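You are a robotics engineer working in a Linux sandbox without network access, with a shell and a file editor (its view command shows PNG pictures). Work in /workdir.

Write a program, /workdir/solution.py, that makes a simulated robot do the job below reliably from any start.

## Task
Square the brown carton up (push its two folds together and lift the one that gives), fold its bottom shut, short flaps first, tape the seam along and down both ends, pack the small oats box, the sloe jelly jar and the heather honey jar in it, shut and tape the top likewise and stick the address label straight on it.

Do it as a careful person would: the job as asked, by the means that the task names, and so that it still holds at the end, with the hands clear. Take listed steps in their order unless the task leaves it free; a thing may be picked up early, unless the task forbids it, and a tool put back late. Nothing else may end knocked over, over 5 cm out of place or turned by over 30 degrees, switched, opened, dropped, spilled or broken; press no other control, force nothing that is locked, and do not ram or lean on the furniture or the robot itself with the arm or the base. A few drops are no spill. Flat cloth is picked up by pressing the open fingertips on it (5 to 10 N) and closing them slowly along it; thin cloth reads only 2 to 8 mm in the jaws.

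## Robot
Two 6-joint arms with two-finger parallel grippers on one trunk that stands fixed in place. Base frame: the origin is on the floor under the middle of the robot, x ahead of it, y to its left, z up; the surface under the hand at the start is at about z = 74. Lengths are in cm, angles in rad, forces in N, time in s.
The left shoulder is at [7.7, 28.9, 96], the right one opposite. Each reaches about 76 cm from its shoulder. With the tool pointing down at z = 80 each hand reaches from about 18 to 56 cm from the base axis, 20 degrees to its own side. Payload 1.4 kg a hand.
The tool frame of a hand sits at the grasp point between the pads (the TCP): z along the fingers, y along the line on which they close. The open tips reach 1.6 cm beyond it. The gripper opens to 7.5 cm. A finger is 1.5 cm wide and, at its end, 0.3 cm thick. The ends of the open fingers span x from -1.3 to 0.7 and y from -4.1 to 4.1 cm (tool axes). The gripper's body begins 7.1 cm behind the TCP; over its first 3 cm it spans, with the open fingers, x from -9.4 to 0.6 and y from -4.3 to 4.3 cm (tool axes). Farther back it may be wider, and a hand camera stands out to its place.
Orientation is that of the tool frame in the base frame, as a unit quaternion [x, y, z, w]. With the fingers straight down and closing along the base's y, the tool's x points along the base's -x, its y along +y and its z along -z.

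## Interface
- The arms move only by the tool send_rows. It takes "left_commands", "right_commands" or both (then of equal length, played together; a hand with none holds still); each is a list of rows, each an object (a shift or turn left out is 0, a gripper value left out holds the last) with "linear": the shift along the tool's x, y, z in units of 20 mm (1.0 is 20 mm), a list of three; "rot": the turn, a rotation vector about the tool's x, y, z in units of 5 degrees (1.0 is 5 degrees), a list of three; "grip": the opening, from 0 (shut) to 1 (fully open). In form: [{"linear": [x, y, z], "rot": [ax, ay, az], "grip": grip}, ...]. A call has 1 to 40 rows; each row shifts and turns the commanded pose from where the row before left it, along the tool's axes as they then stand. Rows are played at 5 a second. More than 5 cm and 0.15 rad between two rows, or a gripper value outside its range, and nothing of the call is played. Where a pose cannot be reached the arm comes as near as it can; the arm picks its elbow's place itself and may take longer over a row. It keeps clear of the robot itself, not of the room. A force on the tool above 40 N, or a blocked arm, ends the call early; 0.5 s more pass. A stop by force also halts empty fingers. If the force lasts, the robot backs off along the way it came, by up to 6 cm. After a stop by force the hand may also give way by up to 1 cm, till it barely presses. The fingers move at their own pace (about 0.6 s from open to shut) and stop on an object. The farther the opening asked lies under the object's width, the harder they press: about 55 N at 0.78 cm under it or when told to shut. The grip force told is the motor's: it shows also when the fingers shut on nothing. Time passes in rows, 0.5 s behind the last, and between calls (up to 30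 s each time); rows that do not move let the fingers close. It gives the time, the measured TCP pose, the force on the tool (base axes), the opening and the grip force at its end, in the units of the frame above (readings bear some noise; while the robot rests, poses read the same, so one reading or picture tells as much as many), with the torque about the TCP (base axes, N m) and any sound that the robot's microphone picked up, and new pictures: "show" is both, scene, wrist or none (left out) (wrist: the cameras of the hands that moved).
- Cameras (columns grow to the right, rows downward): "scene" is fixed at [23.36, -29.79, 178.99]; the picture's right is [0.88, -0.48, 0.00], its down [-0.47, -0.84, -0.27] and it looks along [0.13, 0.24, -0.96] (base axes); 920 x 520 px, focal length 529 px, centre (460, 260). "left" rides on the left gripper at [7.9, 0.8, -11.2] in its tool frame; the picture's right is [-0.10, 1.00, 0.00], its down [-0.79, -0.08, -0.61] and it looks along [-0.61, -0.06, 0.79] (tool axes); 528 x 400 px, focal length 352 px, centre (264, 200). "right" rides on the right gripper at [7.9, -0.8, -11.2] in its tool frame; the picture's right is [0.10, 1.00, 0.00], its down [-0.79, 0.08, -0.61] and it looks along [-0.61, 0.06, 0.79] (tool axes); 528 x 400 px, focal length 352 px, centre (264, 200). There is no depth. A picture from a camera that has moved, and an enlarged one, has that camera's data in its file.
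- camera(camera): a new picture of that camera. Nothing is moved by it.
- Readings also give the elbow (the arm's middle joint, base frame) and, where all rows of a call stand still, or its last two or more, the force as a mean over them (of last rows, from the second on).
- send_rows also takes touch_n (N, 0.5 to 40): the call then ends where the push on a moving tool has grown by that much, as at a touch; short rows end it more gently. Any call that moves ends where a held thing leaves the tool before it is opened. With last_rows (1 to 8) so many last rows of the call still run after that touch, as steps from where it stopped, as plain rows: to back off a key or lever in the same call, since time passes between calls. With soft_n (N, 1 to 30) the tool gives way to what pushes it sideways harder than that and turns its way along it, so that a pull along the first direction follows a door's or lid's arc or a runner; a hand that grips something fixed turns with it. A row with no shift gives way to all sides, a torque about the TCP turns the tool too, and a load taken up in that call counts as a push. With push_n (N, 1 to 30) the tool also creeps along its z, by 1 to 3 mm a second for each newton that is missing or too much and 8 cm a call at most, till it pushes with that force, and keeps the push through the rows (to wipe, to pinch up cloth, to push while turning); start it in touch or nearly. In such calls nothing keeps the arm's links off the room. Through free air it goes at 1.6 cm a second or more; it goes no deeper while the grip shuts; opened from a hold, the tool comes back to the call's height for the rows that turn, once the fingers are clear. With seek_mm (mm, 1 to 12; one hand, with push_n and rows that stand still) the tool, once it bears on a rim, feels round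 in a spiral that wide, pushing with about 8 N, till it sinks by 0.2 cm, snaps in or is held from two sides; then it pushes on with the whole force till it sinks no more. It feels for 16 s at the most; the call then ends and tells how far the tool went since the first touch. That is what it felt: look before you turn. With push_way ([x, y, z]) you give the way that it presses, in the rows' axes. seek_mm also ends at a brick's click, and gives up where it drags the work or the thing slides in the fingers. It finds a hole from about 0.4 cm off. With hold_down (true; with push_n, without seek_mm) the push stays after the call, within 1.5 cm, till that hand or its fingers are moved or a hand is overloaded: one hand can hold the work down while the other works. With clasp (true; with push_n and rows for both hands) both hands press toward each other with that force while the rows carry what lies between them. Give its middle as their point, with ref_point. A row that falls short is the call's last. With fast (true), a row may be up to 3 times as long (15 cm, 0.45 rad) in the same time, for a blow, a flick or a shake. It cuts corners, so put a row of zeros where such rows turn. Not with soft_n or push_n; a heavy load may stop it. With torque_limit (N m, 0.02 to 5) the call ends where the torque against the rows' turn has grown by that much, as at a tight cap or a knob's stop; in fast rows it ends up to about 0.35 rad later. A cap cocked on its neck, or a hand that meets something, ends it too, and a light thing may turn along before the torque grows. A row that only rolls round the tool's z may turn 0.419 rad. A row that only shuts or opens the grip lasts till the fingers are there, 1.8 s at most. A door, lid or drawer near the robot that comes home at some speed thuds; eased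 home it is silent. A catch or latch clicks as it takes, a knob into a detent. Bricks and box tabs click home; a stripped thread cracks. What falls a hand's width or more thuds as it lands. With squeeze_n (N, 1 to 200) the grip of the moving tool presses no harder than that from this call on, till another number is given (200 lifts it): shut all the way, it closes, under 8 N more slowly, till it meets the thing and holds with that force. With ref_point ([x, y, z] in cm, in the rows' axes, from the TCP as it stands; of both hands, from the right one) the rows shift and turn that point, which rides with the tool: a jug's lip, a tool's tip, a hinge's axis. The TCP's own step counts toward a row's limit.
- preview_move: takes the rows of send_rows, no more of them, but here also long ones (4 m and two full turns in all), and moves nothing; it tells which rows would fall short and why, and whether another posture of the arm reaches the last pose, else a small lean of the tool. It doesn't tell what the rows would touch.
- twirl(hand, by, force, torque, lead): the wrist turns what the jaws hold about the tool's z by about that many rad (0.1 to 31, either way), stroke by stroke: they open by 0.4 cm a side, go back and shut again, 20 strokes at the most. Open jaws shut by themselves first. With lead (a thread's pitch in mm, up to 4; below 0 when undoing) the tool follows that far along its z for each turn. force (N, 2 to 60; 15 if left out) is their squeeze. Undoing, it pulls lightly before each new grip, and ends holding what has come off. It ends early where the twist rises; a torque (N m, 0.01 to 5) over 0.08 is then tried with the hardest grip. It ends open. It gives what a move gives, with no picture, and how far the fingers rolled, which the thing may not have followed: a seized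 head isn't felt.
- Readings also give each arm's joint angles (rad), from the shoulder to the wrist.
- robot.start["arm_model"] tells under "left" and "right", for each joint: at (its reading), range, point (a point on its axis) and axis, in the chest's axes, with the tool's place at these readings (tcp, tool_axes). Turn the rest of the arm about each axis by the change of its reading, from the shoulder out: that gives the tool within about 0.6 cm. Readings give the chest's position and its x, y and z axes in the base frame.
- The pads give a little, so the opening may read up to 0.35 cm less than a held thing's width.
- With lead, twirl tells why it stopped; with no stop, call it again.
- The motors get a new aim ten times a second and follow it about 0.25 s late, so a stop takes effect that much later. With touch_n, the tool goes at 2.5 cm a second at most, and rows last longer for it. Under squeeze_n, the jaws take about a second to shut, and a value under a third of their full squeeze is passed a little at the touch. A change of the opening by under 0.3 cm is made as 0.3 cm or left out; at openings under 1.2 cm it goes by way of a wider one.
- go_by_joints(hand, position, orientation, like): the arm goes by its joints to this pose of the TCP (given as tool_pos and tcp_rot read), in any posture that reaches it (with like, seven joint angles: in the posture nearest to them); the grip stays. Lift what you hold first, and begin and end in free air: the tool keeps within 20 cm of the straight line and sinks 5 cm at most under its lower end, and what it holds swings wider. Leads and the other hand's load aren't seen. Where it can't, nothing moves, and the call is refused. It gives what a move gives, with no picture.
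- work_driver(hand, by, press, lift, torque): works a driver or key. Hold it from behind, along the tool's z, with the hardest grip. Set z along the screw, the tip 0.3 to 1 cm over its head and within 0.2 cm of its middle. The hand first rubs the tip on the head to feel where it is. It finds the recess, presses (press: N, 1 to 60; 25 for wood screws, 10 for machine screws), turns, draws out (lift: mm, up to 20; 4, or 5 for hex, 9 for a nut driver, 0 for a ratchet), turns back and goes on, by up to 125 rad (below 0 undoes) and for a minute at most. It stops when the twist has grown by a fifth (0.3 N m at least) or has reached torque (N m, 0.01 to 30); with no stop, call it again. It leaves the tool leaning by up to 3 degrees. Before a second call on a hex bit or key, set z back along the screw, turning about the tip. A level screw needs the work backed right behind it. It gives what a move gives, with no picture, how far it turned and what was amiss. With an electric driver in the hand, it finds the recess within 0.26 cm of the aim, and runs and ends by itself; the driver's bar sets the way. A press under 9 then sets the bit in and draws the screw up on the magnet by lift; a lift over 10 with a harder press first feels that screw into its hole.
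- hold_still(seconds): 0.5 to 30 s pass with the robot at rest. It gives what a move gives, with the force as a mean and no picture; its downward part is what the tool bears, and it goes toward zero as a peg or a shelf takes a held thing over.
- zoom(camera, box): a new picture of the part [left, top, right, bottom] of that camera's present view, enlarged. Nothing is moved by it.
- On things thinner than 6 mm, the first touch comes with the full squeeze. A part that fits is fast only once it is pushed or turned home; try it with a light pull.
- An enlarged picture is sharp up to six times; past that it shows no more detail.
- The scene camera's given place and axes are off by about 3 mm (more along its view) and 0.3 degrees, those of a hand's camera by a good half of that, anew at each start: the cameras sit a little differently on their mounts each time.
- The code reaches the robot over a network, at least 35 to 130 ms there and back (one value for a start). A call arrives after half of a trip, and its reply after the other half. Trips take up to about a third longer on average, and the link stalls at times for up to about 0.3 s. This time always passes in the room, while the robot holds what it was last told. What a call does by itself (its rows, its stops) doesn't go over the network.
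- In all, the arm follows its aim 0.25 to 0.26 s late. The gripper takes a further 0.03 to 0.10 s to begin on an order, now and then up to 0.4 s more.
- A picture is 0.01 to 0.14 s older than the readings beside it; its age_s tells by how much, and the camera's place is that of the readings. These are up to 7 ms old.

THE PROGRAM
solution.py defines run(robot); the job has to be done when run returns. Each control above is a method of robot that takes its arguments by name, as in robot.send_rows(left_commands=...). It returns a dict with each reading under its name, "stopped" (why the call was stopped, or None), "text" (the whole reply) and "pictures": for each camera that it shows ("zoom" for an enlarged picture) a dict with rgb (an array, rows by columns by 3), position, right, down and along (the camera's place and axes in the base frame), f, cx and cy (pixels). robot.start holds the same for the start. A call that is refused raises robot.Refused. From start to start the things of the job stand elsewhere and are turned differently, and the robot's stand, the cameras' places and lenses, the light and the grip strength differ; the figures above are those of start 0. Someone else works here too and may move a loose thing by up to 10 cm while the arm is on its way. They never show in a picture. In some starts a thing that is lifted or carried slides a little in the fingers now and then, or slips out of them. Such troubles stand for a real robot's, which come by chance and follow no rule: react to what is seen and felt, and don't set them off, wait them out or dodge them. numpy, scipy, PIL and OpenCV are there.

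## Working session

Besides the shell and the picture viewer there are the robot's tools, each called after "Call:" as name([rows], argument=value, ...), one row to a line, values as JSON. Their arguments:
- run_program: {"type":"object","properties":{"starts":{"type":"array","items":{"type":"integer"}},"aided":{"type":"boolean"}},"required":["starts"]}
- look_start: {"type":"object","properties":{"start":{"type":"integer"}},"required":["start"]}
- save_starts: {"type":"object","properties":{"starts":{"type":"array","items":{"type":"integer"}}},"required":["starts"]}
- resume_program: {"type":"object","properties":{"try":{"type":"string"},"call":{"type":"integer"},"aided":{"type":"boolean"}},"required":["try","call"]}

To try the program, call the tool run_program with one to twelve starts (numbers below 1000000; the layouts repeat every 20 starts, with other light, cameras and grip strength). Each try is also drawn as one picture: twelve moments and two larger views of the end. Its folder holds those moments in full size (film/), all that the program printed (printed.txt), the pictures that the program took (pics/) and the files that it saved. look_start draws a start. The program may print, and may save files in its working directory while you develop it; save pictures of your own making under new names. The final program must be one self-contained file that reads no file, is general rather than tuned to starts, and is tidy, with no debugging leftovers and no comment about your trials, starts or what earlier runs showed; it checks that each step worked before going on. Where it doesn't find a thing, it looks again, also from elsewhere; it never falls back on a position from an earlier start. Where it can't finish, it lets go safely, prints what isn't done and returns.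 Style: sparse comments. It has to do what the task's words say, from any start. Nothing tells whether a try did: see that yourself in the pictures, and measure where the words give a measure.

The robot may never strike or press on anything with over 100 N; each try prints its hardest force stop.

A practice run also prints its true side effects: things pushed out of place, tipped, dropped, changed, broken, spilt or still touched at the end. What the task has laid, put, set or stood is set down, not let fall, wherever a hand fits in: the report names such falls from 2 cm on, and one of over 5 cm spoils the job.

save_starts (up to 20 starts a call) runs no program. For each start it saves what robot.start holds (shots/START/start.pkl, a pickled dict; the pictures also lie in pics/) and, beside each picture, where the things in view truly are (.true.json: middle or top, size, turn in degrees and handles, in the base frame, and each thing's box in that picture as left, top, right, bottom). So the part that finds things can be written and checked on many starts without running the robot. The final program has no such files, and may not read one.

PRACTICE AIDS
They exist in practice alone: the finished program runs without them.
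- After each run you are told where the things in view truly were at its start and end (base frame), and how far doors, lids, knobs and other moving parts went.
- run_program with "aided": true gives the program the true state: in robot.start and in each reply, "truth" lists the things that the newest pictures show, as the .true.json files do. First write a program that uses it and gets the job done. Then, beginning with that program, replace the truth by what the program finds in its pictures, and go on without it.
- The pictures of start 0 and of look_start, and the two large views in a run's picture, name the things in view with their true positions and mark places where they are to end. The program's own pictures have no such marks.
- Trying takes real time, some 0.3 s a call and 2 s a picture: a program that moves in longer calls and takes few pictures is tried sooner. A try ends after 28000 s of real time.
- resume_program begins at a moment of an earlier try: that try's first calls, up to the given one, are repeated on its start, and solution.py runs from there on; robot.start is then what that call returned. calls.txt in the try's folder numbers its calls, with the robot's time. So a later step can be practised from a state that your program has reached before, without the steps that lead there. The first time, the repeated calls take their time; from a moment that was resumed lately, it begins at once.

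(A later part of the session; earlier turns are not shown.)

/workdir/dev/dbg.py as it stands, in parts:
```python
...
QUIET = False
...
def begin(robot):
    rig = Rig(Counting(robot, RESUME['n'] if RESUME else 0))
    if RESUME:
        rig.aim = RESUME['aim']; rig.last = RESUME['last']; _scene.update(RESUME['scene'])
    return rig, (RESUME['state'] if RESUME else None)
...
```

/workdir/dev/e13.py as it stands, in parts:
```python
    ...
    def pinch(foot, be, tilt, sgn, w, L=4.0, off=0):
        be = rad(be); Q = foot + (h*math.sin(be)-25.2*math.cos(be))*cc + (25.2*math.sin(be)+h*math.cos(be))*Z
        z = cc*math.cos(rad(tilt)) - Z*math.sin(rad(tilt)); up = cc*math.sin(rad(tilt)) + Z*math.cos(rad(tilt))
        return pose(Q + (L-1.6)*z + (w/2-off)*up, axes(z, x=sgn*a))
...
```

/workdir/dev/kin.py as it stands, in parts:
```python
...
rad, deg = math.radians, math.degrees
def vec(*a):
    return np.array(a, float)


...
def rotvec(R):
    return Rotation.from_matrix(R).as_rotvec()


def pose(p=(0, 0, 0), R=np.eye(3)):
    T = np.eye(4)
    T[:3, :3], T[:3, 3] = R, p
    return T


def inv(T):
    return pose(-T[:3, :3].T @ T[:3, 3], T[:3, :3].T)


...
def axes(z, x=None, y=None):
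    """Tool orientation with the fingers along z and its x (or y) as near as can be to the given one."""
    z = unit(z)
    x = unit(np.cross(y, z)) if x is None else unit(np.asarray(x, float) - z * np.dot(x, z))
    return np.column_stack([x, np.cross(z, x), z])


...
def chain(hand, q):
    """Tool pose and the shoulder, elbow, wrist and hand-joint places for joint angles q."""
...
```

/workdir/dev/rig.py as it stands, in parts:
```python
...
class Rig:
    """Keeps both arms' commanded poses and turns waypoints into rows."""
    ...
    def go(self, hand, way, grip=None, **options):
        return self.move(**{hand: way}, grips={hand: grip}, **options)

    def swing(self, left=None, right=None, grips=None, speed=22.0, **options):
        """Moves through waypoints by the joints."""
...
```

```bash
cd /workdir/dev; cat dbg.py e_open.py e13.py; cat resume.py; cat build.sh p.sh m.sh res.py mock.py
```

```text
import pickle, os
np.set_printoptions(precision=2, suppress=True, linewidth=160)
QUIET = False
def show(rig, tag, hands=('left','right')):
    if QUIET: return
    s = f"[{rig.last['time']:.1f}] {tag}"
    for h in hands:
        T, C = rig.at(h), rig.aim[h]
        s += f" | {h[0]} {np.round(T[:3,3],1)} e{np.round(T[:3,3]-C[:3,3],1)} r{deg(gap(T,C)[1]):.1f} F{np.round(rig.force(h)).astype(int)} w{rig.width(h):.2f}"
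    if rig.last['stopped']: s += ' STOP ' + rig.last['stopped'][:110]
    t = rig.last['text']
    for line in t.split('\n'):
        if not (line.startswith(('time','left_','right_','chest','left joints','right joints','stopped'))): s += ' // ' + line[:200]
    print(s)
_scene = {}
def snap(rig, c, span=50):
    if 'p' not in _scene:
        _scene['p'] = rig.robot.start.get('pictures',{}).get('scene') or rig.picture('scene')
    p = _scene['p']
    u, v = project(p, c); k = p['f'] / ((np.asarray(c)-p['position'])@p['along']) * span / 2
    kx = k*920/520
    u = np.clip(u, min(kx,460), 920-min(kx,460)); v = np.clip(v, min(k,260), 520-min(k,260))
    return rig.picture('scene', [max(0,u-kx), max(0,v-k), min(920,u+kx), min(520,v+k)])
def truth(rig, name, fresh=None):
    src = fresh if fresh is not None else rig.last
    for t in src.get('truth') or []:
        if t['name'] == name: return t
def carton_state(rig, tag=''):
    if QUIET: return
    T = rig.robot.zoom(camera='scene', box=[0,0,920,520]).get('truth') if False else rig._truth
    s = tag
    for t in T:
        n = t['name']
        if n == 'brown carton': s += f" front{t['centre']} yaw{t['yaw']} tilt{t['tilt']}"
        elif n.startswith('brown carton') and 'now' in t: s += ' ' + ''.join(w[0] if w not in('bottom','top','back') else {'bottom':'B','top':'T','back':'k'}[w] for w in n.split()[2:]) + f"={t['now']:.1f}"
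        elif n == 'red tape gun': s += f" gun{t['centre']} yaw{t['yaw']} tilt{t['tilt']}"
    print('   truth:', s)
LOG = []
def _pic(self, camera, box=None):
    r = self.robot.camera(camera=camera) if box is None else self.robot.zoom(camera=camera, box=[int(round(b)) for b in box])
    self._truth = r.get('truth') or []
    LOG.append({'cam':camera,'truth':self._truth,'left':self.at('left'),'right':self.at('right'),'aim':dict(self.aim),'last':{k:v for k,v in self.last.items() if k!='pictures'}})
    if not QUIET: pickle.dump(LOG, open('log.pkl','wb'))
    return r['pictures'][camera if box is None else 'zoom']
Rig.picture = _pic
def view_pose(hand, target, dirs, dists=(24,28,20,32), row=90):
    """best reachable tool pose whose camera sees target at the given row, looking along one of dirs"""
    p, Rm = mount(hand)
    best = None
    for d in dirs:
        d = unit(d)
        for dist in dists:
            for roll in np.arange(0, 360, 15):
                x0 = np.cross(d, Z) if abs(d[2]) < 0.99 else Y
                Rc = axes(d, x=turn(d, rad(roll)) @ x0) @ turn(X, -math.atan((200-row)/352))
                R = Rc @ Rm.T
                T = pose(np.asarray(target) - d*dist - R @ p, R)
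                q, room = solve(hand, T)
                low = min(apply(T, vec(a,b,c))[2] for a,b,c in [(0,4,2),(0,-4,2),(-9.4,4.5,-7),(-9.4,-4.5,-7),(9,0,-11)])
                sc = min(room,0.3) - 0.02*abs(q[5]) - 0.002*abs(dist-dists[0]) - max(0, 78-low)
                if best is None or sc > best[0]: best = (sc, T)
    if best[0] < -0.04: print('  ! view pose poor', best[0])
    return best[1]
TIP = vec(-0.2, 0, 1.6)
def tip(p, R, at=TIP):
    return pose(np.asarray(p, float) - R @ at, R)
def best_roll(hand, p, z, y):
    c = [tip(p, axes(z, y=s*np.asarray(y))) for s in (1, -1)]
    return max(c, key=lambda T: min(solve(hand, T)[1], 0.3) - 0.01*abs(solve(hand, T)[0][5]))[:3,:3]

def choose(hand, points, z, y=None, x=None, cone=25, at=TIP):
    """orientation near the wanted one that keeps room at all points"""
    best = None
    for R0 in ([axes(z, y=s*np.asarray(y)) for s in (1,-1)] if y is not None else [axes(z, x=x)]):
        for a in np.linspace(-cone, cone, 7):
            for b in np.linspace(-cone, cone, 7):
                for c in (-cone, 0, cone):
                    rv = np.radians([a,b,c]); R = R0 @ Rotation.from_rotvec(rv).as_matrix()
                    sc = min(0.2, min(solve(hand, tip(p, R, at))[1] for p in points))*5 - np.linalg.norm(rv)
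                    if best is None or sc > best[0]: best = (sc, R)
    return best[1]

KP = vec(80,80,80,10,10,10)
def jac(hand, T, at):
    q = solve(hand, T)[0]; p = apply(chain(hand,q)[0], at)
    return q, np.column_stack([(apply(chain(hand, q+1e-4*d)[0], at)-p)/1e-4 for d in np.eye(6)])
def loaded(hand, T, F, at=TIP):
    """aim that puts the tool at T while it pushes with F"""
    q, J = jac(hand, T, at)
    return chain(hand, q + J.T@np.asarray(F,float)/100/KP)[0]
def flat_frame(robot):
    t = [t for t in robot.start['truth'] if t['name']=='brown carton back wall'][0]
    yaw = [t for t in robot.start['truth'] if t['name']=='brown carton inside'][0]['yaw']
    e = vec(math.cos(rad(yaw)), math.sin(rad(yaw)), 0); n = np.cross(Z, e)
    return vec(*t['centre'][:2], 74) - 15*e, e, n
def peek(rig, tag=''):
    rig.picture('scene'); carton_state(rig, tag)

RESUME = None
class Counting:
    def __init__(s, robot, n=0):
        s.r, s.n, s.start, s.Refused = robot, n, robot.start, robot.Refused
    def __getattr__(s, name):
        f = getattr(s.r, name)
        def g(**k):
            out = f(**k); s.n += 1
            return out
        return g
def begin(robot):
    rig = Rig(Counting(robot, RESUME['n'] if RESUME else 0))
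    if RESUME:
        rig.aim = RESUME['aim']; rig.last = RESUME['last']; _scene.update(RESUME['scene'])
    return rig, (RESUME['state'] if RESUME else None)
def ck(rig, name, state=None):
    if QUIET: return
    sc = {'p': {k:v for k,v in _scene['p'].items() if k!='rgb'}} if 'p' in _scene else {}
    pickle.dump({'n':rig.robot.n,'aim':rig.aim,'last':{k:v for k,v in rig.last.items() if k!='pictures'},'state':state,'scene':sc,'name':name}, open(f'ck_{name}.pkl','wb'))
    print(f'-- ck {name} call {rig.robot.n}')
def thing(rig, name):
    for t in (getattr(rig,'_truth',None) or []) + (rig.robot.start.get('truth') or []):
        if t['name'] == name: return t
def others(rig, skip=('brown carton','small oats','sloe','heather','label feeder')):
    if QUIET: return
    for t in rig._truth:
        if not t['name'].startswith(skip): print('     ', {k:v for k,v in t.items() if k not in ('box',)})
from scipy.optimize import least_squares
def gun_true(g, guess):
    def res(x):
        R=Rotation.from_rotvec(x).as_matrix()@guess[:3,:3]
        h=np.array(g['handles'][0]); c=np.array(g['centre'])
        half=np.abs(R[2])@vec(30.7,12.5,5.8)/2
        return np.r_[(R@vec(9.4,1.65,0)-(c-h))/0.1, wrap(math.atan2(R[1,0],R[0,0])-rad(g['yaw']))*57/0.4*math.hypot(R[0,0],R[1,0]), (deg(math.acos(np.clip(R[2,2],-1,1)))-g['tilt'])/0.4, (2*half-(g['foot_top_z'][1]-g['foot_top_z'][0]))/0.1]
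    s=least_squares(res,np.zeros(3)+1e-3)
    return pose(g['handles'][0],Rotation.from_rotvec(s.x).as_matrix()@guess[:3,:3])
def burdened(hand, T, loads):
    """aim that puts the tool at T under outside forces [(point in tool axes, force)]"""
    q = solve(hand, T)[0]; tau = np.zeros(6)
    for at, F in loads:
        tau += jac(hand, T, at)[1].T @ np.asarray(F,float)/100
    return chain(hand, q - tau/KP)[0]

def carton_true(rig):
    """frame (a: left to right, b: front to back, c) and wall angle from the truth of the newest picture"""
    T = {t['name'][13:]:t for t in rig._truth if t['name'].startswith('brown carton')}
    th = [t['now'] if k != 'back wall' else 180-t['now'] for k,t in T.items() if k.endswith('wall')]
    def parts(x):
        a, b, c = Rotation.from_rotvec(x[3:6]).as_matrix().T; c = -c
        s = a*math.cos(x[6]) + b*math.sin(x[6]); m = a*math.sin(x[6]) - b*math.cos(x[6])
        W = {'front':(-7.5*s,-b,5.08),'back':(7.5*s,b,5.08),'left':(-11*a,-m,4.62),'right':(11*a,m,4.62)}
        out = []
        for k,t in T.items():
            w = k.split()
            if k == '': out.append(x[:3]+W['front'][0]+0.175*W['front'][1]-t['centre'])
            elif k.endswith('wall'): out.append(x[:3]+W[w[0]][0]+0.175*W[w[0]][1]-t['centre'])
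            elif k.endswith('flap'):
                up = c if w[1]=='top' else -c; o,nrm,h = W[w[0]]; f = rad(t['now'])
                out.append(x[:3]+o+h*up+3.8*(up*math.cos(f)-nrm*math.sin(f))+0.175*(nrm*math.cos(f)+up*math.sin(f))-t['centre'])
        return np.r_[np.concatenate(out), [10*(x[6]-rad(v)) for v in th]]
    best = min((least_squares(parts, np.r_[40,-20,82,r,1.3]) for r in Rotation.random(6,random_state=1).as_rotvec()), key=lambda s:s.cost)
    a, b, c = Rotation.from_rotvec(best.x[3:6]).as_matrix().T
    flaps = {k.split()[0][0].replace('b','k')+k.split()[1][0].upper():t['now'] for k,t in T.items() if k.endswith('flap')}
    print(f"   carton o{np.round(best.x[:3],1)} yaw{deg(math.atan2(a[1],a[0])):.0f} c{np.round(-c,2)} th{deg(best.x[6]):.1f} cost{best.cost:.2f}", ' '.join(f'{k}={v:.0f}' for k,v in sorted(flaps.items(), key=lambda kv:kv[0][::-1])))
    return best.x[:3], a, b, -c, best.x[6], flaps
def spy(rig, fake=None):
    rig.picture('scene')
    return fake if QUIET else carton_true(rig)

def open_up(rig, c, e, n, top=105):
    A, B, C = c - 11*e, c + 11*e, c + 26*e
    RL = best_roll('left', A, -Z*math.cos(rad(45)) + e*math.sin(rad(45)), e)
    RR = axes(-Z+0.05*e+0.1*n, y=-e)
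    rig.swing(left=tip(A-1.3*e+5*Z, RL), right=tip(C+3.2*e+5*Z, RR), grips={'left':0,'right':0})
    rig.move(left=[tip(A-1.3*e+1*Z, RL), loaded('left',tip(A-1.3*e+0.2*Z, RL),-7*Z)], right=[tip(C+3.2*e+1*Z, RR), loaded('right',tip(C+3.2*e+0.2*Z, RR),-5*Z)], speed=8)
    p = apply(rig.at('right'),TIP); PL = rig.at('left')
    G = tip(C+3.2*e+(p[2]-74+0.25)*Z, RR); rig.go('right', pose(0.2*Z)@G, speed=4); rig.settle('right',G,2,0.15)
    rig.shift('right',-5*e, speed=4)
    P = rig.at('right'); print('h', apply(P,TIP)[2]-p[2])
    rig.move(left=loaded('left',PL,8*e-7*Z), right=loaded('right',P,-8*e), speed=6); P = rig.at('right')
    arc = lambda a: 15*(e*(math.cos(rad(a))-math.cos(rad(2))) + Z*(math.sin(rad(a))-math.sin(rad(2))))
    dia = lambda a: unit(22*e + 15*(e*math.cos(rad(a))+Z*math.sin(rad(a))))
    rig.move(left=[loaded('left',PL,F*e-7*Z) for F in (12,28)], right=[loaded('right',pose(arc(9))@P,-F*dia(9)) for F in (12,28)], speed=6)
    show(rig,'9'); spy(rig)
    sch = [(14,14),(25,9),(45,5),(68,4),(90,3),(top,3)]
    rig.move(left=[loaded('left',PL,F*e-7*Z) for a,F in sch], right=[loaded('right',pose(arc(a))@tip(apply(P,TIP),turn(n,rad(min(a/2,30)))@P[:3,:3]),-F*dia(a)) for a,F in sch], speed=8)
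    return RL, RR

def level(a):
    a = unit(np.asarray(a)*[1,1,0]); return a, np.cross(Z,a)
def stand(rig, o, a, cc, th, goal):
    edge = o + 7.5*(a*math.cos(th)+Z*math.sin(th)) - 12.6*cc - 1*a
    h = edge[2]-74
    def pinch(foot, be, tilt, sgn, w, L=4.0, off=0):
        be = rad(be); Q = foot + (h*math.sin(be)-25.2*math.cos(be))*cc + (25.2*math.sin(be)+h*math.cos(be))*Z
        z = cc*math.cos(rad(tilt)) - Z*math.sin(rad(tilt)); up = cc*math.sin(rad(tilt)) + Z*math.cos(rad(tilt))
        return pose(Q + (L-1.6)*z + (w/2-off)*up, axes(z, x=sgn*a))
    f0 = edge + 25.2*cc - h*Z; f1 = goal - 6.5*cc + 4*a
    best = None
    for sgn in (1,-1):
        for t in (35,45,55):
            ws = [min(7.5, 4*math.tan(rad(t*k))+0.9) for k in (1,0.75,0.5,0.25,0)]
            way = [pinch(f0,0,t,sgn,7.5,-4,2.3), pinch(f0,0,t,sgn,7.5,1,2.3)] + [pinch(f0,t*k/4,t,sgn,w) for k,w in enumerate(ws)]
            way += [pinch((f0+f1)/2+0.7*Z,62,62,sgn,0), pinch(f1+0.7*Z,76,74,sgn,0), pinch(f1,90,82,sgn,0)]
            sc = min(0.2, min(solve('right',T)[1] for T in way)) - t/500
            if best is None or sc > best[0]: best = (sc, sgn, t, way, ws)
    sc, sgn, tilt, way, ws = best; print(sc, sgn, tilt)
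    rig.swing(right=[pose(4*Z)@way[0]], grips={'right':7.5})
    rig.go('right', way[:3], speed=8)
    path = [blend(A,B,s) for A,B in zip(way[2:6],way[3:7]) for s in (.25,.5,.75,1)]
    rig.play({'right':path}, {'right':np.interp(np.arange(1,17)/4,range(5),ws)}); spy(rig)
    rig.jaws('right', 0, squeeze_n=25); show(rig,'pinch',('right',)); spy(rig)
    rig.go('right', way[7:9], speed=10); spy(rig); rig.go('right', way[9], speed=5); show(rig,'down',('right',)); spy(rig)
    rig.jaws('right', 4); rig.go('right', pinch(f1+1*Z,90,66,sgn,0,-2.5))
def flap_tip(H, m, phi, r=5.0, tilt=38, out=0.0, up=0, lean=0*Z, x=None):
    f = rad(phi)
    p = H + r*(m*math.sin(f)+Z*math.cos(f)) + (0.5+out)*(-m*math.cos(f)+Z*math.sin(f)) + up*Z
    return tip(p, axes(-Z+m*math.tan(rad(tilt))+lean, x=-m if x is None else x))
def run(robot):
    rig, st = begin(robot)
    c, e, n = (None,-Y,X) if RESUME else flat_frame(robot)
    if not RESUME: first(rig,c,e,n)
    second(rig,vec(35,-14,74),e,n)
def first(rig,c,e,n):
    open_up(rig, c, e, n, 108); show(rig,'open'); spy(rig)
    P = rig.at('right')
    rig.move(left=[pose(-3*e+2*Z)@rig.aim['left'], pose(-8*e+14*Z)@rig.aim['left']], right=[pose(7*e+1.5*Z)@P, pose(17*e+1*Z)@P], speed=10)
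    rig.shift('right', 5*Z)
def second(rig,c,e,n):
    o, a, b, cc, th, fl = spy(rig, (c+5*e+6*Z, e, Z, n, rad(48), {}))
    ck(rig,'lying')
    if th < 0.4: return
    stand(rig, o, a, cc, th, vec(38,-20,74))
    o, a, b, c, th, fl = spy(rig, (vec(40,-22,86.6), e, n, -Z, rad(58), {})); a, b = level(a)
    ck(rig,'stand')
    if c[2] > -0.9: return
    F = o - 7.5*(a*math.cos(th)+b*math.sin(th))
    hold = lambda F, a, up=0: pose(F - 0.17*np.cross(Z,a) - 6*a + (10.6+up)*Z, axes(-Z+a*math.tan(rad(38)), x=-a))
    o2 = vec(40,-17,86.6); a2, b2 = level(turn(Z,rad(-80))@X)
    HR = o2+11*a2+4.62*Z; HL = o2-11*a2+4.62*Z; fwd = 0.18*b2
    rig.swing(left=hold(F,a,5), right=flap_tip(HR-4.5*b2,-a2,0,6.4,45,9,4,2*fwd,x=a2-b2), grips={'left':5,'right':0}); rig.go('left', hold(F,a), speed=6); rig.jaws('left',0,squeeze_n=30)
    o, a, b = o2, a2, b2; F = o-7.5*b
    rig.go('left', [pose(0.4*Z)@rig.aim['left'], hold(F,a,0.4)], speed=8); rig.settle('left', hold(F,a,0.2)); spy(rig)
    R = lambda d,*k: flap_tip(HR+d*b,-a,*k,lean=fwd*(2 if k[0]<30 else 1.3),x=a-0.8*b)
    rig.go('right', [pose(3*b)@flap_tip(HR-4.5*b,-a,0,6.2,40,6,lean=0.6*b,x=a-0.8*b), R(-4.5,0,6.2,40,2)])
    for k in ((-4.5,0,6.2),(-4.5,20,5.7),(-4.3,45,4.9),(-3,70,4.2),(-1,90,3.9)):
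        rig.go('right', R(*k), speed=6); spy(rig)
    rig.go('right', [R(-1,115,3.7,30),R(-1,135,3.6,25)], speed=6); show(rig,'135'); spy(rig)
    rig.go('right', [R(-1,90,4,30),R(2,90,0.3,35,1.5)], speed=8)
    rig.go('right', loaded('right',R(3,90,0.3,35,-0.2),-4*Z), speed=6)
    rig.jaws('left',4); rig.go('left',hold(F,a,5)); show(rig,'held'); spy(rig); snap(rig,o+8*Z,45)
    ck(rig,'right')
    if not QUIET and carton_true(rig)[5].get('rB',90) < 60: return
    L = lambda d,*k: flap_tip(HL+d*b,a,*k,lean=0.1*b)
    rig.go('left', [L(0,0,6.2,45,3,4), L(0,0,6.2,40,2)], grip=0)
    rig.go('left', [L(0,0,6.2),L(0,20,5.7),L(0,45,4.9)], speed=6); spy(rig)
    rig.go('left', [L(0,70,4.2),L(0,90,3.9),L(0,115,3.7,30),L(0,135,3.6,25)], speed=6); spy(rig)
    rig.go('left', [L(0,90,4,30),L(0,90,4,45,0,9.5)], speed=10); spy(rig)
    ck(rig,'short')
    Fr = lambda *k: flap_tip(o-7.5*b-6*a+5.08*Z,b,*k,lean=0.4*a)
    rig.go('left', [Fr(0,6.2,35,2.5,4), Fr(0,6.2,35,2)])
    rig.go('left', [Fr(0,6.2,35),Fr(20,5.7,30),Fr(45,4.9,25)], speed=6); spy(rig)
    rig.go('left', [Fr(70,4.2,25),loaded('left',Fr(92,3.9,25),-5*Z)], speed=6); show(rig,'front'); spy(rig)
    Bk = lambda *k: flap_tip(o+7.5*b+6*a+5.08*Z,-b,*k,lean=-0.4*a,x=-b)
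    rig.go('right', [pose(2*Z+4*a)@rig.aim['right'], pose(8*a-2*Z)@Bk(0,6.2,-38,2.5), Bk(0,6.2,-28,2.5)])
    rig.go('right', [Bk(0,6.2,-20),Bk(20,5.7,-20),Bk(45,4.9,-15)], speed=6); spy(rig)
    rig.go('right', [Bk(70,4.2,-10),loaded('right',Bk(92,3.9,-10),-5*Z)], speed=6); show(rig,'back'); spy(rig); snap(rig,o+8*Z,45)
    ck(rig,'long',(o,a,b))
    rig.move(left=Fr(90,3.9,40,8), right=Bk(90,3.9,-25,8)); spy(rig); snap(rig,o+8*Z,45)
    ck(rig,'creased',(o,a,b))
import base64
RESUME = pickle.loads(base64.b64decode(b'gASVRxQAAAAAAAB9lCiMAW6USw6MA2FpbZR9lCiMBGxlZnSUjBZudW1weS5fY29yZS5tdWx0aWFycmF5lIwMX3JlY29uc3RydWN0lJOUjAVudW1weZSMB25kYXJyYXmUk5RLAIWUQwFilIeUUpQoSwFLBEsEhpRoCIwFZHR5cGWUk5SMAmY4lImIh5RSlChLA4wBPJROTk5K/////0r/////SwB0lGKJQ4BrlHQfQ//vv6IpAvq2eYq/AKdn91SJbb8SuY/tRFlBQABpjuKZhn+/27W8sdO36D/+unI1QlLkv+SNqQ2ECSFAAI+mJ0yEhj99jQYRkFHkv5yUgHYSuOi/frh4yN/PVUAAAAAAAAAAAAAAAAAAAAAAAAAAAAAAAAAAAAAAAADwP5R0lGKMBXJpZ2h0lGgHaApLAIWUaAyHlFKUKEsBSwRLBIaUaBSJQ4CRn7b05N/vv2bgi/ikvYA/Tk8ZTK2Ltj9cj8L1KLxBQBb/mynitKc/18oU6biw7D8hNhv9qDDcP7gehetRuELAeiOFz8NKs79vQ3PXL1fcP08X2qwJl+y/w/UoXI+yV0AAAAAAAAAAAAAAAAAAAAAAAAAAAAAAAAAAAAAAAADwP5R0lGJ1jARsYXN0lH2UKIwHc3RvcHBlZJROjAR0ZXh0lFgDAwAAdGltZTogMjEuNApsZWZ0X3Rvb2xfcG9zOiBbMzQuNTIsIDguNzYsIDg2LjUyXQpsZWZ0X3RjcF9yb3Q6IFstMC4wMSwgMC45NDQsIC0wLjMzLCAtMC4wMTJdCmxlZnRfY29udGFjdF9mb3JjZTogWzAuMiwgLTAuMiwgLTAuNF0KbGVmdF9mdF90b3JxdWU6IFswLjAzLCAtMC4wMSwgMC4wMl0KbGVmdF93aWR0aDogMC4wCmxlZnRfZ3JpcF9mb3JjZTogMzkuOApsZWZ0X2pvaW50IGFuZ2xlczogWzAuMzE2LCAwLjM5NCwgMC4wLCAxLjk5MywgMC41MzEsIDAuOTMsIDAuNDFdCmxlZnRfZWxib3c6IFsxNy40OSwgMjYuMiwgMTIwLjQzXQpyaWdodF90b29sX3BvczogWzM1LjM3LCAtMzcuNDEsIDk0LjA4XQpyaWdodF90Y3Bfcm90OiBbMC4wMTYsIDAuOTczLCAwLjIyOSwgMC4wMzJdCnJpZ2h0X2NvbnRhY3RfZm9yY2U6IFstMS43LCAxLjEsIC0wLjJdCnJpZ2h0X2Z0X3RvcnF1ZTogWy0wLjAzLCAtMC4wNCwgLTAuMDJdCnJpZ2h0X3dpZHRoOiAwLjAKcmlnaHRfZ3JpcF9mb3JjZTogNDAuMQpyaWdodF9qb2ludCBhbmdsZXM6IFstMC40MzEsIDAuMzg3LCAwLjAsIDEuNTgsIDEuMzExLCAxLjEyMiwgLTAuNDMxXQpyaWdodF9lbGJvdzogWzE2Ljg5LCAtMzUuMCwgMTIwLjRdCnJpZ2h0IGpvaW50cyBhbGxvdyBhIHR1cm4gYWJvdXQgdGhlIHRvb2wncyB6IG9mOiBbMi42MTgsIC0xLjU3MV0KY2hlc3QgcG9zaXRpb246IFswLjAxLCAtMC4wLCA5Ni4wMV0KY2hlc3QgYXhlczogW1sxLjAsIDAuMCwgMC4wXSwgWzAuMCwgMS4wLCAwLjBdLCBbMC4wLCAwLjAsIDEuMF1dlIwEdGltZZRHQDVmZmZmZmaMDWxlZnRfdG9vbF9wb3OUXZQoR0BBQo9cKPXDR0AhhR64UeuFR0BVoUeuFHrhZYwMbGVmdF90Y3Bfcm90lF2UKEe/hHrhR64Ue0c/7jU/fO2RaEe/1R64UeuFH0e/iJN0vGp++mWMEmxlZnRfY29udGFj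dF9mb3JjZZRdlChHP8mZmZmZmZpHv8mZmZmZmZpHv9mZmZmZmZpljA5sZWZ0X2Z0X3RvcnF1ZZRdlChHP564UeuFHrhHv4R64UeuFHtHP5R64UeuFHtljApsZWZ0X3dpZHRolEcAAAAAAAAAAIwPbGVmdF9ncmlwX2ZvcmNllEdAQ+ZmZmZmZowRbGVmdF9qb2ludCBhbmdsZXOUXZQoRz/UOVgQYk3TRz/ZN0vGp++eRwAAAAAAAAAARz//41P3ztkXRz/g/fO2RaHLRz/two9cKPXDRz/aPXCj1wo9ZYwKbGVmdF9lbGJvd5RdlChHQDF9cKPXCj1HQDozMzMzMzNHQF4bhR64UexljA5yaWdodF90b29sX3Bvc5RdlChHQEGvXCj1wo9HwEK0euFHrhRHQFeFHrhR64VljA1yaWdodF90Y3Bfcm90lF2UKEc/kGJN0vGp/Ec/7yLQ5WBBiUc/zU/fO2RaHUc/oGJN0vGp/GWME3JpZ2h0X2NvbnRhY3RfZm9yY2WUXZQoR7/7MzMzMzMzRz/xmZmZmZmaR7/JmZmZmZmaZYwPcmlnaHRfZnRfdG9ycXVllF2UKEe/nrhR64UeuEe/pHrhR64Ue0e/lHrhR64Ue2WMC3JpZ2h0X3dpZHRolEcAAAAAAAAAAIwQcmlnaHRfZ3JpcF9mb3JjZZRHQEQMzMzMzM2MEnJpZ2h0X2pvaW50IGFuZ2xlc5RdlChHv9uVgQYk3S9HP9jEm6XjU/hHAAAAAAAAAABHP/lHrhR64UhHP/T52yLQ5WBHP/HztkWhysFHv9uVgQYk3S9ljAtyaWdodF9lbGJvd5RdlChHQDDj1wo9cKRHwEGAAAAAAABHQF4ZmZmZmZpljC9yaWdodCBqb2ludHMgYWxsb3cgYSB0dXJuIGFib3V0IHRoZSB0b29sJ3MgeiBvZpRdlChHQATxqfvnbItHv/ki0OVgQYlljA5jaGVzdCBwb3NpdGlvbpRdlChHP4R64UeuFHtHgAAAAAAAAABHQFgAo9cKPXFljApjaGVzdCBheGVzlF2UKF2UKEc/8AAAAAAAAEcAAAAAAAAAAEcAAAAAAAAAAGVdlChHAAAAAAAAAABHP/AAAAAAAABHAAAAAAAAAABlXZQoRwAAAAAAAAAARwAAAAAAAAAARz/wAAAAAAAAZWWMBXRydXRolF2UKH2UKIwEbmFtZZSMDGJyb3duIGNhcnRvbpSMBmNlbnRyZZRdlChHQEFAAAAAAABHwCHMzMzMzM1HQFKMzMzMzM1ljARzaXpllF2UKEdANgAAAAAAAEdAJDMzMzMzM0c/2ZmZmZmZmmWMA3lhd5RHwFZAAAAAAACMBHRpbHSUSwCMCmZvb3RfdG9wX3qUXZQoR0BSgAAAAAAAR0BSkzMzMzMzZXV9lChoTowOc21hbGwgb2F0cyBib3iUaFBdlChHQEIzMzMzMzNHQCzMzMzMzM1HQFLzMzMzMzNlaFJdlChHQCIAAAAAAABHQBQAAAAAAABHQAzMzMzMzM1laFRHwFXAAAAAAABoVUsAaFZdlChHQFKAAAAAAABHQFNmZmZmZmZldX2UKGhOjBNicm93biBjYXJ0b24gaW5zaWRllIwDdG9wlF2UKEdAPgAAAAAAAEfAIgAAAAAAAEdAVHMzMzMzM2VoUl2UKEdANMzMzMzMzUdAK5mZmZmZmmVoVEfAVkAAAAAAAHV9lChoTowOc2xvZSBqZWxseSBqYXKUaFBdlChHQDwZmZmZmZpHQCUAAAAAAABHQFNGZmZmZmZlaFJdlChHQBTMzMzMzM1HQBTMzMzMzM1HQBjMzMzMzM1laFRHwFYAAAAAAABoVUsAaFZdlChHQFKAAAAAAABHQFQMzMzMzM1ldX2UKGhOjBFoZWF0aGVyIGhvbmV5IGphcpRoUF2UKEdAOZmZmZmZmkdAN5mZmZmZmkdAU0ZmZmZmZmVoUl2UKEdAFMzMzMzMzUdAFMzMzMzMzUdAGMzMzMzMzWVoVEdAVsAAAAAAAGhVSwBoVl2UKEdAUoAAAAAAAEdAVAzMzMzMzWV1fZQoaE6MDWFkZHJlc3MgbGFiZWyUaFBdlChHQEnMzMzMzM1HQDFMzMzMzM1HQFRgAAAAAABlaFJdlChHQB5mZmZmZmZHQCbMzMzMzM1HAAAAAAAAAABlaFRHwE8AAAAAAABoVUsAaFZdlChHQFRZmZmZmZpHQFRmZmZmZmZldX2UKGhOjBZicm93biBjYXJ0b24gbGVmdCB3YWxslGhQXZQoR0BBMzMzMzMzR8AMAAAAAAAAR0BT2ZmZmZmaZYwFbW92ZXOUjAV0dXJuc5SMBGF4aXOUXZQoR7/wAAAAAAAAR7+UeuFHrhR7RwAAAAAAAAAAZYwFcGl2b3SU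XZQoR0BBQAAAAAAAR8AizMzMzMzNR0BVBmZmZmZmZYwDbm93lEdARAzMzMzMzYwJc2h1dF9vcGVulF2UKEdAVoAAAAAAAEcAAAAAAAAAAGV1fZQoaE6MGmJyb3duIGNhcnRvbiBsZWZ0IHRvcCBmbGFwlGhQXZQoR0BFczMzMzMzR8ALMzMzMzMzR0BT0zMzMzMzZYwHaGFuZGxlc5RdlF2UKEdARuZmZmZmZkfACzMzMzMzM0dAU8zMzMzMzWVhaHSMBXR1cm5zlGh2XZQoR7+EeuFHrhR7Rz/oUeuFHrhSR7/keuFHrhR7ZWh4XZQoR0BDjMzMzMzNR8AMAAAAAAAAR0BT2ZmZmZmaZWh6Rz/0zMzMzMzNaHtdlChHQFaAAAAAAABHAAAAAAAAAABldX2UKGhOjB1icm93biBjYXJ0b24gbGVmdCBib3R0b20gZmxhcJRoUF2UKEdAOeZmZmZmZkfADZmZmZmZmkdAU9mZmZmZmmVogF2UXZQoR0A25mZmZmZmR8AWZmZmZmZmR0BUOZmZmZmaZWFodIwFdHVybnOUaHZdlChHP4R64UeuFHtHv+hR64UeuFJHP+R64UeuFHtlaHhdlChHQD2zMzMzMzNHwAzMzMzMzM1HQFPZmZmZmZplaHpHAAAAAAAAAABoe12UKEdAVoAAAAAAAEcAAAAAAAAAAGV1fZQoaE6MF2Jyb3duIGNhcnRvbiByaWdodCB3YWxslGhQXZQoR0BBZmZmZmZmR8A5zMzMzMzNR0BTxmZmZmZmZWh0jAV0dXJuc5Rodl2UKEe/8AAAAAAAAEe/lHrhR64Ue0cAAAAAAAAAAGVoeF2UKEdAQVmZmZmZmkfAM+ZmZmZmZkdAUpMzMzMzM2VoekdARAzMzMzMzWh7XZQoR0BWgAAAAAAARwAAAAAAAAAAZXV9lChoTowWYnJvd24gY2FydG9uIGJhY2sgd2FsbJRoUF2UKEdAQVmZmZmZmkfANGZmZmZmZkdAVQzMzMzMzWVodIwFdHVybnOUaHZdlChHv/AAAAAAAABHv5R64UeuFHtHAAAAAAAAAABlaHhdlChHQEFzMzMzMzNHwD9mZmZmZmZHQFUAAAAAAABlaHpHQGF8zMzMzM1oe12UKEdAVoAAAAAAAEcAAAAAAAAAAGV1fZQoaE6MG2Jyb3duIGNhcnRvbiByaWdodCB0b3AgZmxhcJRoUF2UKEdARaZmZmZmZkfAOZmZmZmZmkdAU8AAAAAAAGVogF2UXZQoR0BHGZmZmZmaR8A5mZmZmZmaR0BTwAAAAAAAZWFodIwFdHVybnOUaHZdlChHP4R64UeuFHtHv+hR64UeuFJHP+R64UeuFHtlaHhdlChHQEOzMzMzMzNHwDmzMzMzMzNHQFPGZmZmZmZlaHpHgAAAAAAAAABoe12UKEdAVoAAAAAAAEcAAAAAAAAAAGV1fZQoaE6MHmJyb3duIGNhcnRvbiByaWdodCBib3R0b20gZmxhcJRoUF2UKEdAOkzMzMzMzUfAOeZmZmZmZkdAU8AAAAAAAGVogF2UXZQoR0A3TMzMzMzNR8A4GZmZmZmaR0BTYAAAAAAAZWFodIwFdHVybnOUaHZdlChHv4R64UeuFHtHP+hR64UeuFJHv+R64UeuFHtlaHhdlChHQD4ZmZmZmZpHwDnmZmZmZmZHQFPGZmZmZmZlaHpHgAAAAAAAAABoe12UKEdAVoAAAAAAAEcAAAAAAAAAAGV1fZQoaE6MGmJyb3duIGNhcnRvbiBiYWNrIHRvcCBmbGFwlGhQXZQoR0BFwAAAAAAAR8A0MzMzMzMzR0BVDMzMzMzNZWiAXZRdlChHQEdAAAAAAABHwDQzMzMzMzNHQFUMzMzMzM1lYWh0jAV0dXJuc5Rodl2UKEe/lHrhR64Ue0c/8AAAAAAAAEcAAAAAAAAAAGVoeF2UKEdAQ9mZmZmZmkfANEzMzMzMzUdAVQzMzMzMzWVoekcAAAAAAAAAAGh7XZQoR0BWgAAAAAAARwAAAAAAAAAAZXV9lChoTowdYnJvd24gY2FydG9uIGJhY2sgYm90dG9tIGZsYXCUaFBdlChHQDnMzMzMzM1HwDSAAAAAAABHQFUMzMzMzM1laIBdlF2UKEdANuZmZmZmZkfAODMzMzMzM0dAVQzMzMzMzWVhaHSMBXR1cm5zlGh2XZQoRz+UeuFHrhR7R7/wAAAAAAAARwAAAAAAAAAAZWh4XZQoR0A9mZmZmZmaR8A0gAAAAAAAR0BVDMzMzMzNZWh6RwAAAAAAAAAAaHtdlChHQFaAAAAAAABHAAAAAAAAAABldX2UKGhOjBticm93biBjYXJ0b24gZnJvbnQgdG9wIGZsYXCUaFBdlChHQEWzMzMzMzNHwCGZmZmZmZpH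QFKMzMzMzM1laIBdlF2UKEdARyZmZmZmZkfAIWZmZmZmZkdAUozMzMzMzWVhaHSMBXR1cm5zlGh2XZQoRz+UeuFHrhR7R7/wAAAAAAAARwAAAAAAAAAAZWh4XZQoR0BDwAAAAAAAR8AhmZmZmZmaR0BSjMzMzMzNZWh6Rz+5mZmZmZmaaHtdlChHQFaAAAAAAABHAAAAAAAAAABldWV1jAVzdGF0ZZROjAVzY2VuZZR9lIwEbmFtZZSMBWx5aW5nlHUu'))
#!/bin/bash
# usage: build.sh part1.py part2.py ... -> ../solution.py
cd /workdir/dev
cat "$@" > ../solution.py
python3 -m py_compile ../solution.py && echo built
#!/bin/bash
R=${RUN:-$(ls -d /workdir/runs/* | sort -V | tail -1)}
cut -c1-${2:-260} $R/printed.txt | head -${1:-100}
#!/bin/bash
# m.sh cols width [glob-pattern [slice]] : montage of the latest run's pictures
R=${RUN:-$(ls -d /workdir/runs/* | sort -V | tail -1)}
cd $R/pics
F=$(ls ${3:-*.png} | grep -v '^000_' | sort -V | sed -n "${4:-1,\$}p")
python3 /workdir/dev/mont.py z $1 $2 $F
import sys,glob,pickle,base64
run=glob.glob('/workdir/runs/%03d_*'%int(sys.argv[1]))[0]
b=open(f'{run}/ck_{sys.argv[2]}.pkl','rb').read()
open('/workdir/dev/resume.py','w').write(f"import base64\nRESUME = pickle.loads(base64.b64decode({base64.b64encode(b)!r}))\n")
print(run.split('/')[-1], 'call', pickle.loads(b)['n'])
"""Kinematic dry run of solution.py: only checks reach and row limits."""
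import sys, pickle, json, numpy as np, importlib.util, os
from scipy.spatial.transform import Rotation
spec = importlib.util.spec_from_file_location('sol', '/workdir/solution.py'); sol = importlib.util.module_from_spec(spec); spec.loader.exec_module(sol)
class Mock:
    class Refused(Exception): pass
    def __init__(s, n, start=None):
        s.start = pickle.load(open(f'/workdir/shots/{n}/start.pkl','rb'))
        T = {}
        for c in ['scene','left','right']:
            for t in json.load(open(f'/workdir/shots/{n}/pics/000_{c}.true.json'))['things']: T[t['name']] = t
        s.start['truth'] = list(T.values())
        if start: s.start.update(start)
        s.T = {h: sol.pose(s.start[h+'_tool_pos'], Rotation.from_quat(s.start[h+'_tcp_rot']).as_matrix()) for h in sol.SIDE}
        if getattr(sol,'RESUME',None): s.T = {h: T.copy() for h,T in sol.RESUME['aim'].items()}
        s.t = 0; s.n = 0; s.w = {h: s.start[h+'_width'] for h in sol.SIDE}
    def reply(s):
        r = dict(s.start); r['time'] = s.t; r['text'] = ''; r['stopped'] = None
        for h in sol.SIDE:
            r[h+'_tool_pos'] = s.T[h][:3,3].tolist(); r[h+'_tcp_rot'] = Rotation.from_matrix(s.T[h][:3,:3]).as_quat().tolist(); r[h+'_width'] = s.w[h]
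        r['pictures'] = dict(s.start['pictures']); r['pictures']['zoom'] = r['pictures']['scene']
        return r
    def send_rows(s, left_commands=None, right_commands=None, **o):
        s.n += 1
        for h, rows in (('left', left_commands), ('right', right_commands)):
            if not rows: continue
            assert len(rows) <= 40
            worst = (9, None)
            for r in rows:
                l, a = np.array(r.get('linear',[0,0,0]))*2, np.array(r.get('rot',[0,0,0]))*np.radians(5)
                assert np.linalg.norm(l) <= 5.001 and np.linalg.norm(a) <= 0.1501, (l, a)
                s.T[h] = s.T[h] @ sol.pose(l, Rotation.from_rotvec(a).as_matrix())
                if 'grip' in r: s.w[h] = r['grip']*7.5
                q, room = sol.solve(h, s.T[h])
                if room < worst[0]: worst = (room, q, s.T[h][:3,3])
            if worst[0] < 0.04: print('MOCK call', s.n, h, 'room %.2f' % worst[0], np.round(worst[1],2), np.round(worst[2],1))
        s.t += len(left_commands or right_commands)/5 + 0.6
        return s.reply()
    def camera(s, **k): s.n += 1; return s.reply()
    zoom = hold_still = camera
if __name__ == '__main__':
    os.chdir('/tmp'); sol.QUIET = True
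    start = pickle.load(open(sys.argv[2],'rb')) if len(sys.argv) > 2 else None
    m = Mock(int(sys.argv[1]), start); sol.run(m); print('mock time', round(m.t), 'calls', m.n)
```

```bash
cd /workdir/dev; R=$(ls -d ../runs/030*); tail -5 $R/calls.txt | cut -c1-400; cat $R/printed.txt | cut -c1-300 | head -20; ls $R $R/film
```

```text
13 21.4 s send_rows
14 21.5 s camera
15 21.5 s camera
16 25.6 s send_rows
17 26.4 s send_rows
   carton o[ 34.6 -14.6  79.2] yaw-89 c[1.   0.02 0.  ] th40.3 cost0.02 fB=0 kB=0 lB=0 rB=-0 fT=0 kT=0 lT=1
-- ck lying call 15
0.09442134109247644 1 45
Traceback (most recent call last):
  File "solution.py", line 468, in run
    second(rig,vec(35,-14,74),e,n)
    ~~~~~~^^^^^^^^^^^^^^^^^^^^^^^^
  File "solution.py", line 478, in second
    stand(rig, o, a, cc, th, vec(38,-20,74))
    ~~~~~^^^^^^^^^^^^^^^^^^^^^^^^^^^^^^^^^^^
  File "solution.py", line 456, in stand
    rig.play({'right':path}, {'right':np.interp(np.arange(1,17)/4,range(5),ws)}); spy(rig)
    ~~~~~~~~^^^^^^^^^^^^^^^^^^^^^^^^^^^^^^^^^^^^^^^^^^^^^^^^^^^^^^^^^^^^^^^^^^^^
  File "solution.py", line 151, in play
    self.last = self.robot.send_rows(**call, **options)
                ~~~~~~~~~~~~~~~~~~~~^^^^^^^^^^^^^^^^^^^
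../runs/030_start18:
calls.txt
ck_lying.pkl
film
film.png
log.pkl
pics
printed.txt
solution.py

../runs/030_start18/film:
00_0s.png
01_5s.png
02_5s.png
03_13s.png
04_13s.png
05_20s.png
06_20s.png
07_21s.png
08_21s.png
09_22s.png
10_22s.png
11_26s.png
```

View /workdir/runs/030_start18/film/11_26s.png

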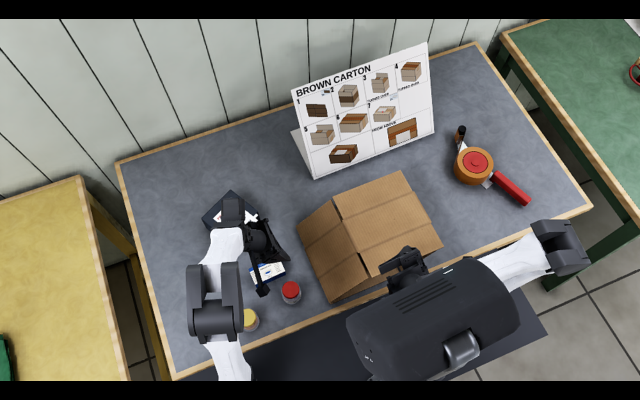

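```bash
cd /workdir/dev; python3 - <<'E'
s=open('dbg.py').read()
s+='''
_play = Rig.play
def _play2(self, paths, grips=None, **o):
    stop = _play(self, paths, grips, **o)
    if stop and not QUIET:
        extra = [l[:220] for l in self.last['text'].split('\\n') if not l.startswith(('time','left','right','chest'))]
        print('   ! stop at', self.last['time'], str(stop)[:200], extra if not self.last['stopped'] else '')
    return stop
Rig.play = _play2
'''
open('dbg.py','w').write(s)
s=open('e13.py').read()
s=s.replace("for t in (35,45,55):","for t in (55,62):")
s=s.replace("rig.go('right', way[:3], speed=8)\n","if rig.go('right', way[:3], speed=8): raise Failed\n")
s=s.replace("pinch((f0+f1)/2+0.7*Z,62,62,sgn,0)","pinch((f0+f1)/2+0.7*Z,66,66,sgn,0)")
open('e13.py','w').write(s)
E
./build.sh kin.py rig.py dbg.py resume.py e_open.py e13.py; python3 mock.py 18
```

```text
built
0.09000000000000001 1 55
MOCK call 15 right room -0.00 [-0.52  0.59  1.    1.54  0.82 -1.45] [ 45.8 -43.2 101.1]
mock time 60 calls 59
```

Call:
resume_program(try="029_start18", call=14, aided=true)

```text
start 18: the program crashed; ended at 27 s after 3 calls; force stops 0; side effects: none; picture: runs/031_start18/film.png
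truly, at the start (base frame, cm): brown carton middle [35.8, -14.1, 74.2], turned -90.0 degrees; small oats box middle [36.4, 14.4, 75.8], turned -87.0 degrees; brown carton inside top [31.3, -14.1, 81.8], turned -90.0 degrees; sloe jelly jar middle [28.1, 10.5, 77.1], turned -88.0 degrees; heather honey jar middle [25.6, 23.6, 77.1], turned 91.0 degrees; address label middle [51.6, 17.3, 81.5], turned -62.0 degrees; brown carton left bottom flap middle [27.3, -10.6, 74.8], turned to 0.0 degrees (shut 90.0, open 0.0); brown carton left wall middle [35.8, -10.6, 74.8], turned to 2.0 degrees (shut 90.0, open 0.0); brown carton front bottom flap middle [26.9, -14.1, 74.2], turned to 0.0 degrees (shut 90.0, open 0.0); brown carton left top flap middle [44.3, -10.6, 74.8], turned to 0.0 degrees (shut 90.0, open 0.0); brown carton front top flap middle [44.7, -14.1, 74.2], turned to 0.0 degrees (shut 90.0, open 0.0); brown carton back bottom flap middle [27.0, -29.1, 75.1], turned to 0.0 degrees (shut 90.0, open 0.0); brown carton back wall middle [35.9, -29.1, 75.1], turned to 178.0 degrees (shut 90.0, open 0.0); brown carton back top flap middle [44.7, -29.1, 75.1], turned to 0.0 degrees (shut 90.0, open 0.0); label feeder middle [53.9, 18.5, 77.7], turned -62.0 degrees; carton leaflet middle [68.9, -29.4, 87.3], turned -89.0 degrees
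truly, at the end (base frame, cm): brown carton middle [34.5, -8.9, 74.2], turned -89.0 degrees; small oats box middle [36.4, 14.4, 75.8], turned -87.0 degrees; brown carton inside top [30.0, -9.0, 81.8], turned -89.0 degrees; sloe jelly jar middle [28.1, 10.5, 77.1], turned -88.0 degrees; heather honey jar middle [25.6, 23.6, 77.1], turned 91.0 degrees; address label middle [51.6, 17.3, 81.5], turned -62.0 degrees; brown carton back bottom flap middle [25.8, -20.5, 84.2], turned to 0.0 degrees (shut 90.0, open 0.0); brown carton right bottom flap middle [26.3, -25.9, 79.0], turned to -0.0 degrees (shut 90.0, open 0.0); brown carton back wall middle [34.7, -20.4, 84.2], turned to 139.9 degrees (shut 90.0, open 0.0); brown carton left wall middle [34.4, -3.5, 79.4], turned to 40.1 degrees (shut 90.0, open 0.0); brown carton left top flap middle [42.9, -3.4, 79.3], turned to 1.3 degrees (shut 90.0, open 0.0); brown carton front bottom flap middle [25.6, -9.1, 74.2], turned to 0.1 degrees (shut 90.0, open 0.0); brown carton right wall middle [34.8, -25.8, 79.1], turned to 40.1 degrees (shut 90.0, open 0.0); brown carton left bottom flap middle [25.9, -3.7, 79.4], turned to 0.0 degrees (shut 90.0, open 0.0); brown carton back top flap middle [43.5, -20.2, 84.2], turned to 0.0 degrees (shut 90.0, open 0.0); brown carton front top flap middle [43.4, -8.8, 74.2], turned to 0.1 degrees (shut 90.0, open 0.0)
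truly, parts that move: brown carton left bottom flap turns from 90 (shut) to 0 (open) degrees: 0 at the start, 0 to 0 on the way, 0 at the end; brown carton left wall turns from 90 (shut) to 0 (open) degrees: 2 at the start, 2 to 40.1 on the way, 40.1 at the end; brown carton front bottom flap turns from 90 (shut) to 0 (open) degrees: 0 at the start, 0 to 0.1 on the way, 0.1 at the end; brown carton left top flap turns from 90 (shut) to 0 (open) degrees: 0 at the start, 0 to 1.3 on the way, 1.3 at the end; brown carton front top flap turns from 90 (shut) to 0 (open) degrees: 0 at the start, 0 to 0.1 on the way, 0.1 at the end; brown carton back bottom flap turns from 90 (shut) to 0 (open) degrees: 0 at the start, 0 to 0 on the way, 0 at the end; brown carton back wall turns from 90 (shut) to 0 (open) degrees: 178 at the start, 139.9 to 178 on the way, 139.9 at the end; brown carton back top flap turns from 90 (shut) to 0 (open) degrees: 0 at the start, 0 to 0 on the way, 0 at the end
   carton o[ 34.6 -14.6  79.2] yaw-89 c[1.   0.02 0.  ] th40.2 cost0.03 kB=0 lB=0 rB=-0 fT=0 kT=0 lT=1 rT=-0
-- ck lying call 15
0.09000000000000001 1 55
   ! stop at 27.0 out of reach []
Traceback (most recent call last):
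  File "solution.py", line 477, in run
    second(rig,vec(35,-14,74),e,n)
    ~~~~~~^^^^^^^^^^^^^^^^^^^^^^^^
  File "solution.py", line 487, in second
    stand(rig, o, a, cc, th, vec(38,-20,74))
    ~~~~~^^^^^^^^^^^^^^^^^^^^^^^^^^^^^^^^^^^
  File "solution.py", line 463, in stand
    if rig.go('right', way[:3], speed=8): raise Failed
                                          ^^^^^^^^^^^^
<run_path>.Failed
```

```bash
cd /workdir/dev; cat > e14.py <<'E'

def preview(rig, hand, path):
    path = [rig.aim[hand]] + list(path); rows = []
    for A, B in zip(path, path[1:]):
        s = inv(A) @ B
        rows.append({"linear": (s[:3,3]/2).tolist(), "rot": (rotvec(s[:3,:3])/rad(5)).tolist()})
    return rig.robot.preview_move(**{hand+'_commands': rows})
def run(robot):
    rig, st = begin(robot)
    rig.swing(left=chain('left',vec(-0.15,-0.3,1.75,1.3,1.3,-1.45))[0], grips={'left':0})
    out = []
    for t, z, sg in ((55,86,1),(55,86,-1),(55,90,1),(90,80,1),(90,80,-1)):
        R = axes(X*math.cos(rad(t)) - Z*math.sin(rad(t)), x=-sg*Y)
        r = preview(rig,'right',[pose(vec(x,-20,z),R) for x in np.arange(36,10,-1.0)])
        print(t, z, sg, r['text'][:600]); out.append({k:v for k,v in r.items() if k!='pictures'})
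    print(out[0].keys())
E
./build.sh kin.py rig.py dbg.py e14.py
```

```text
built
```

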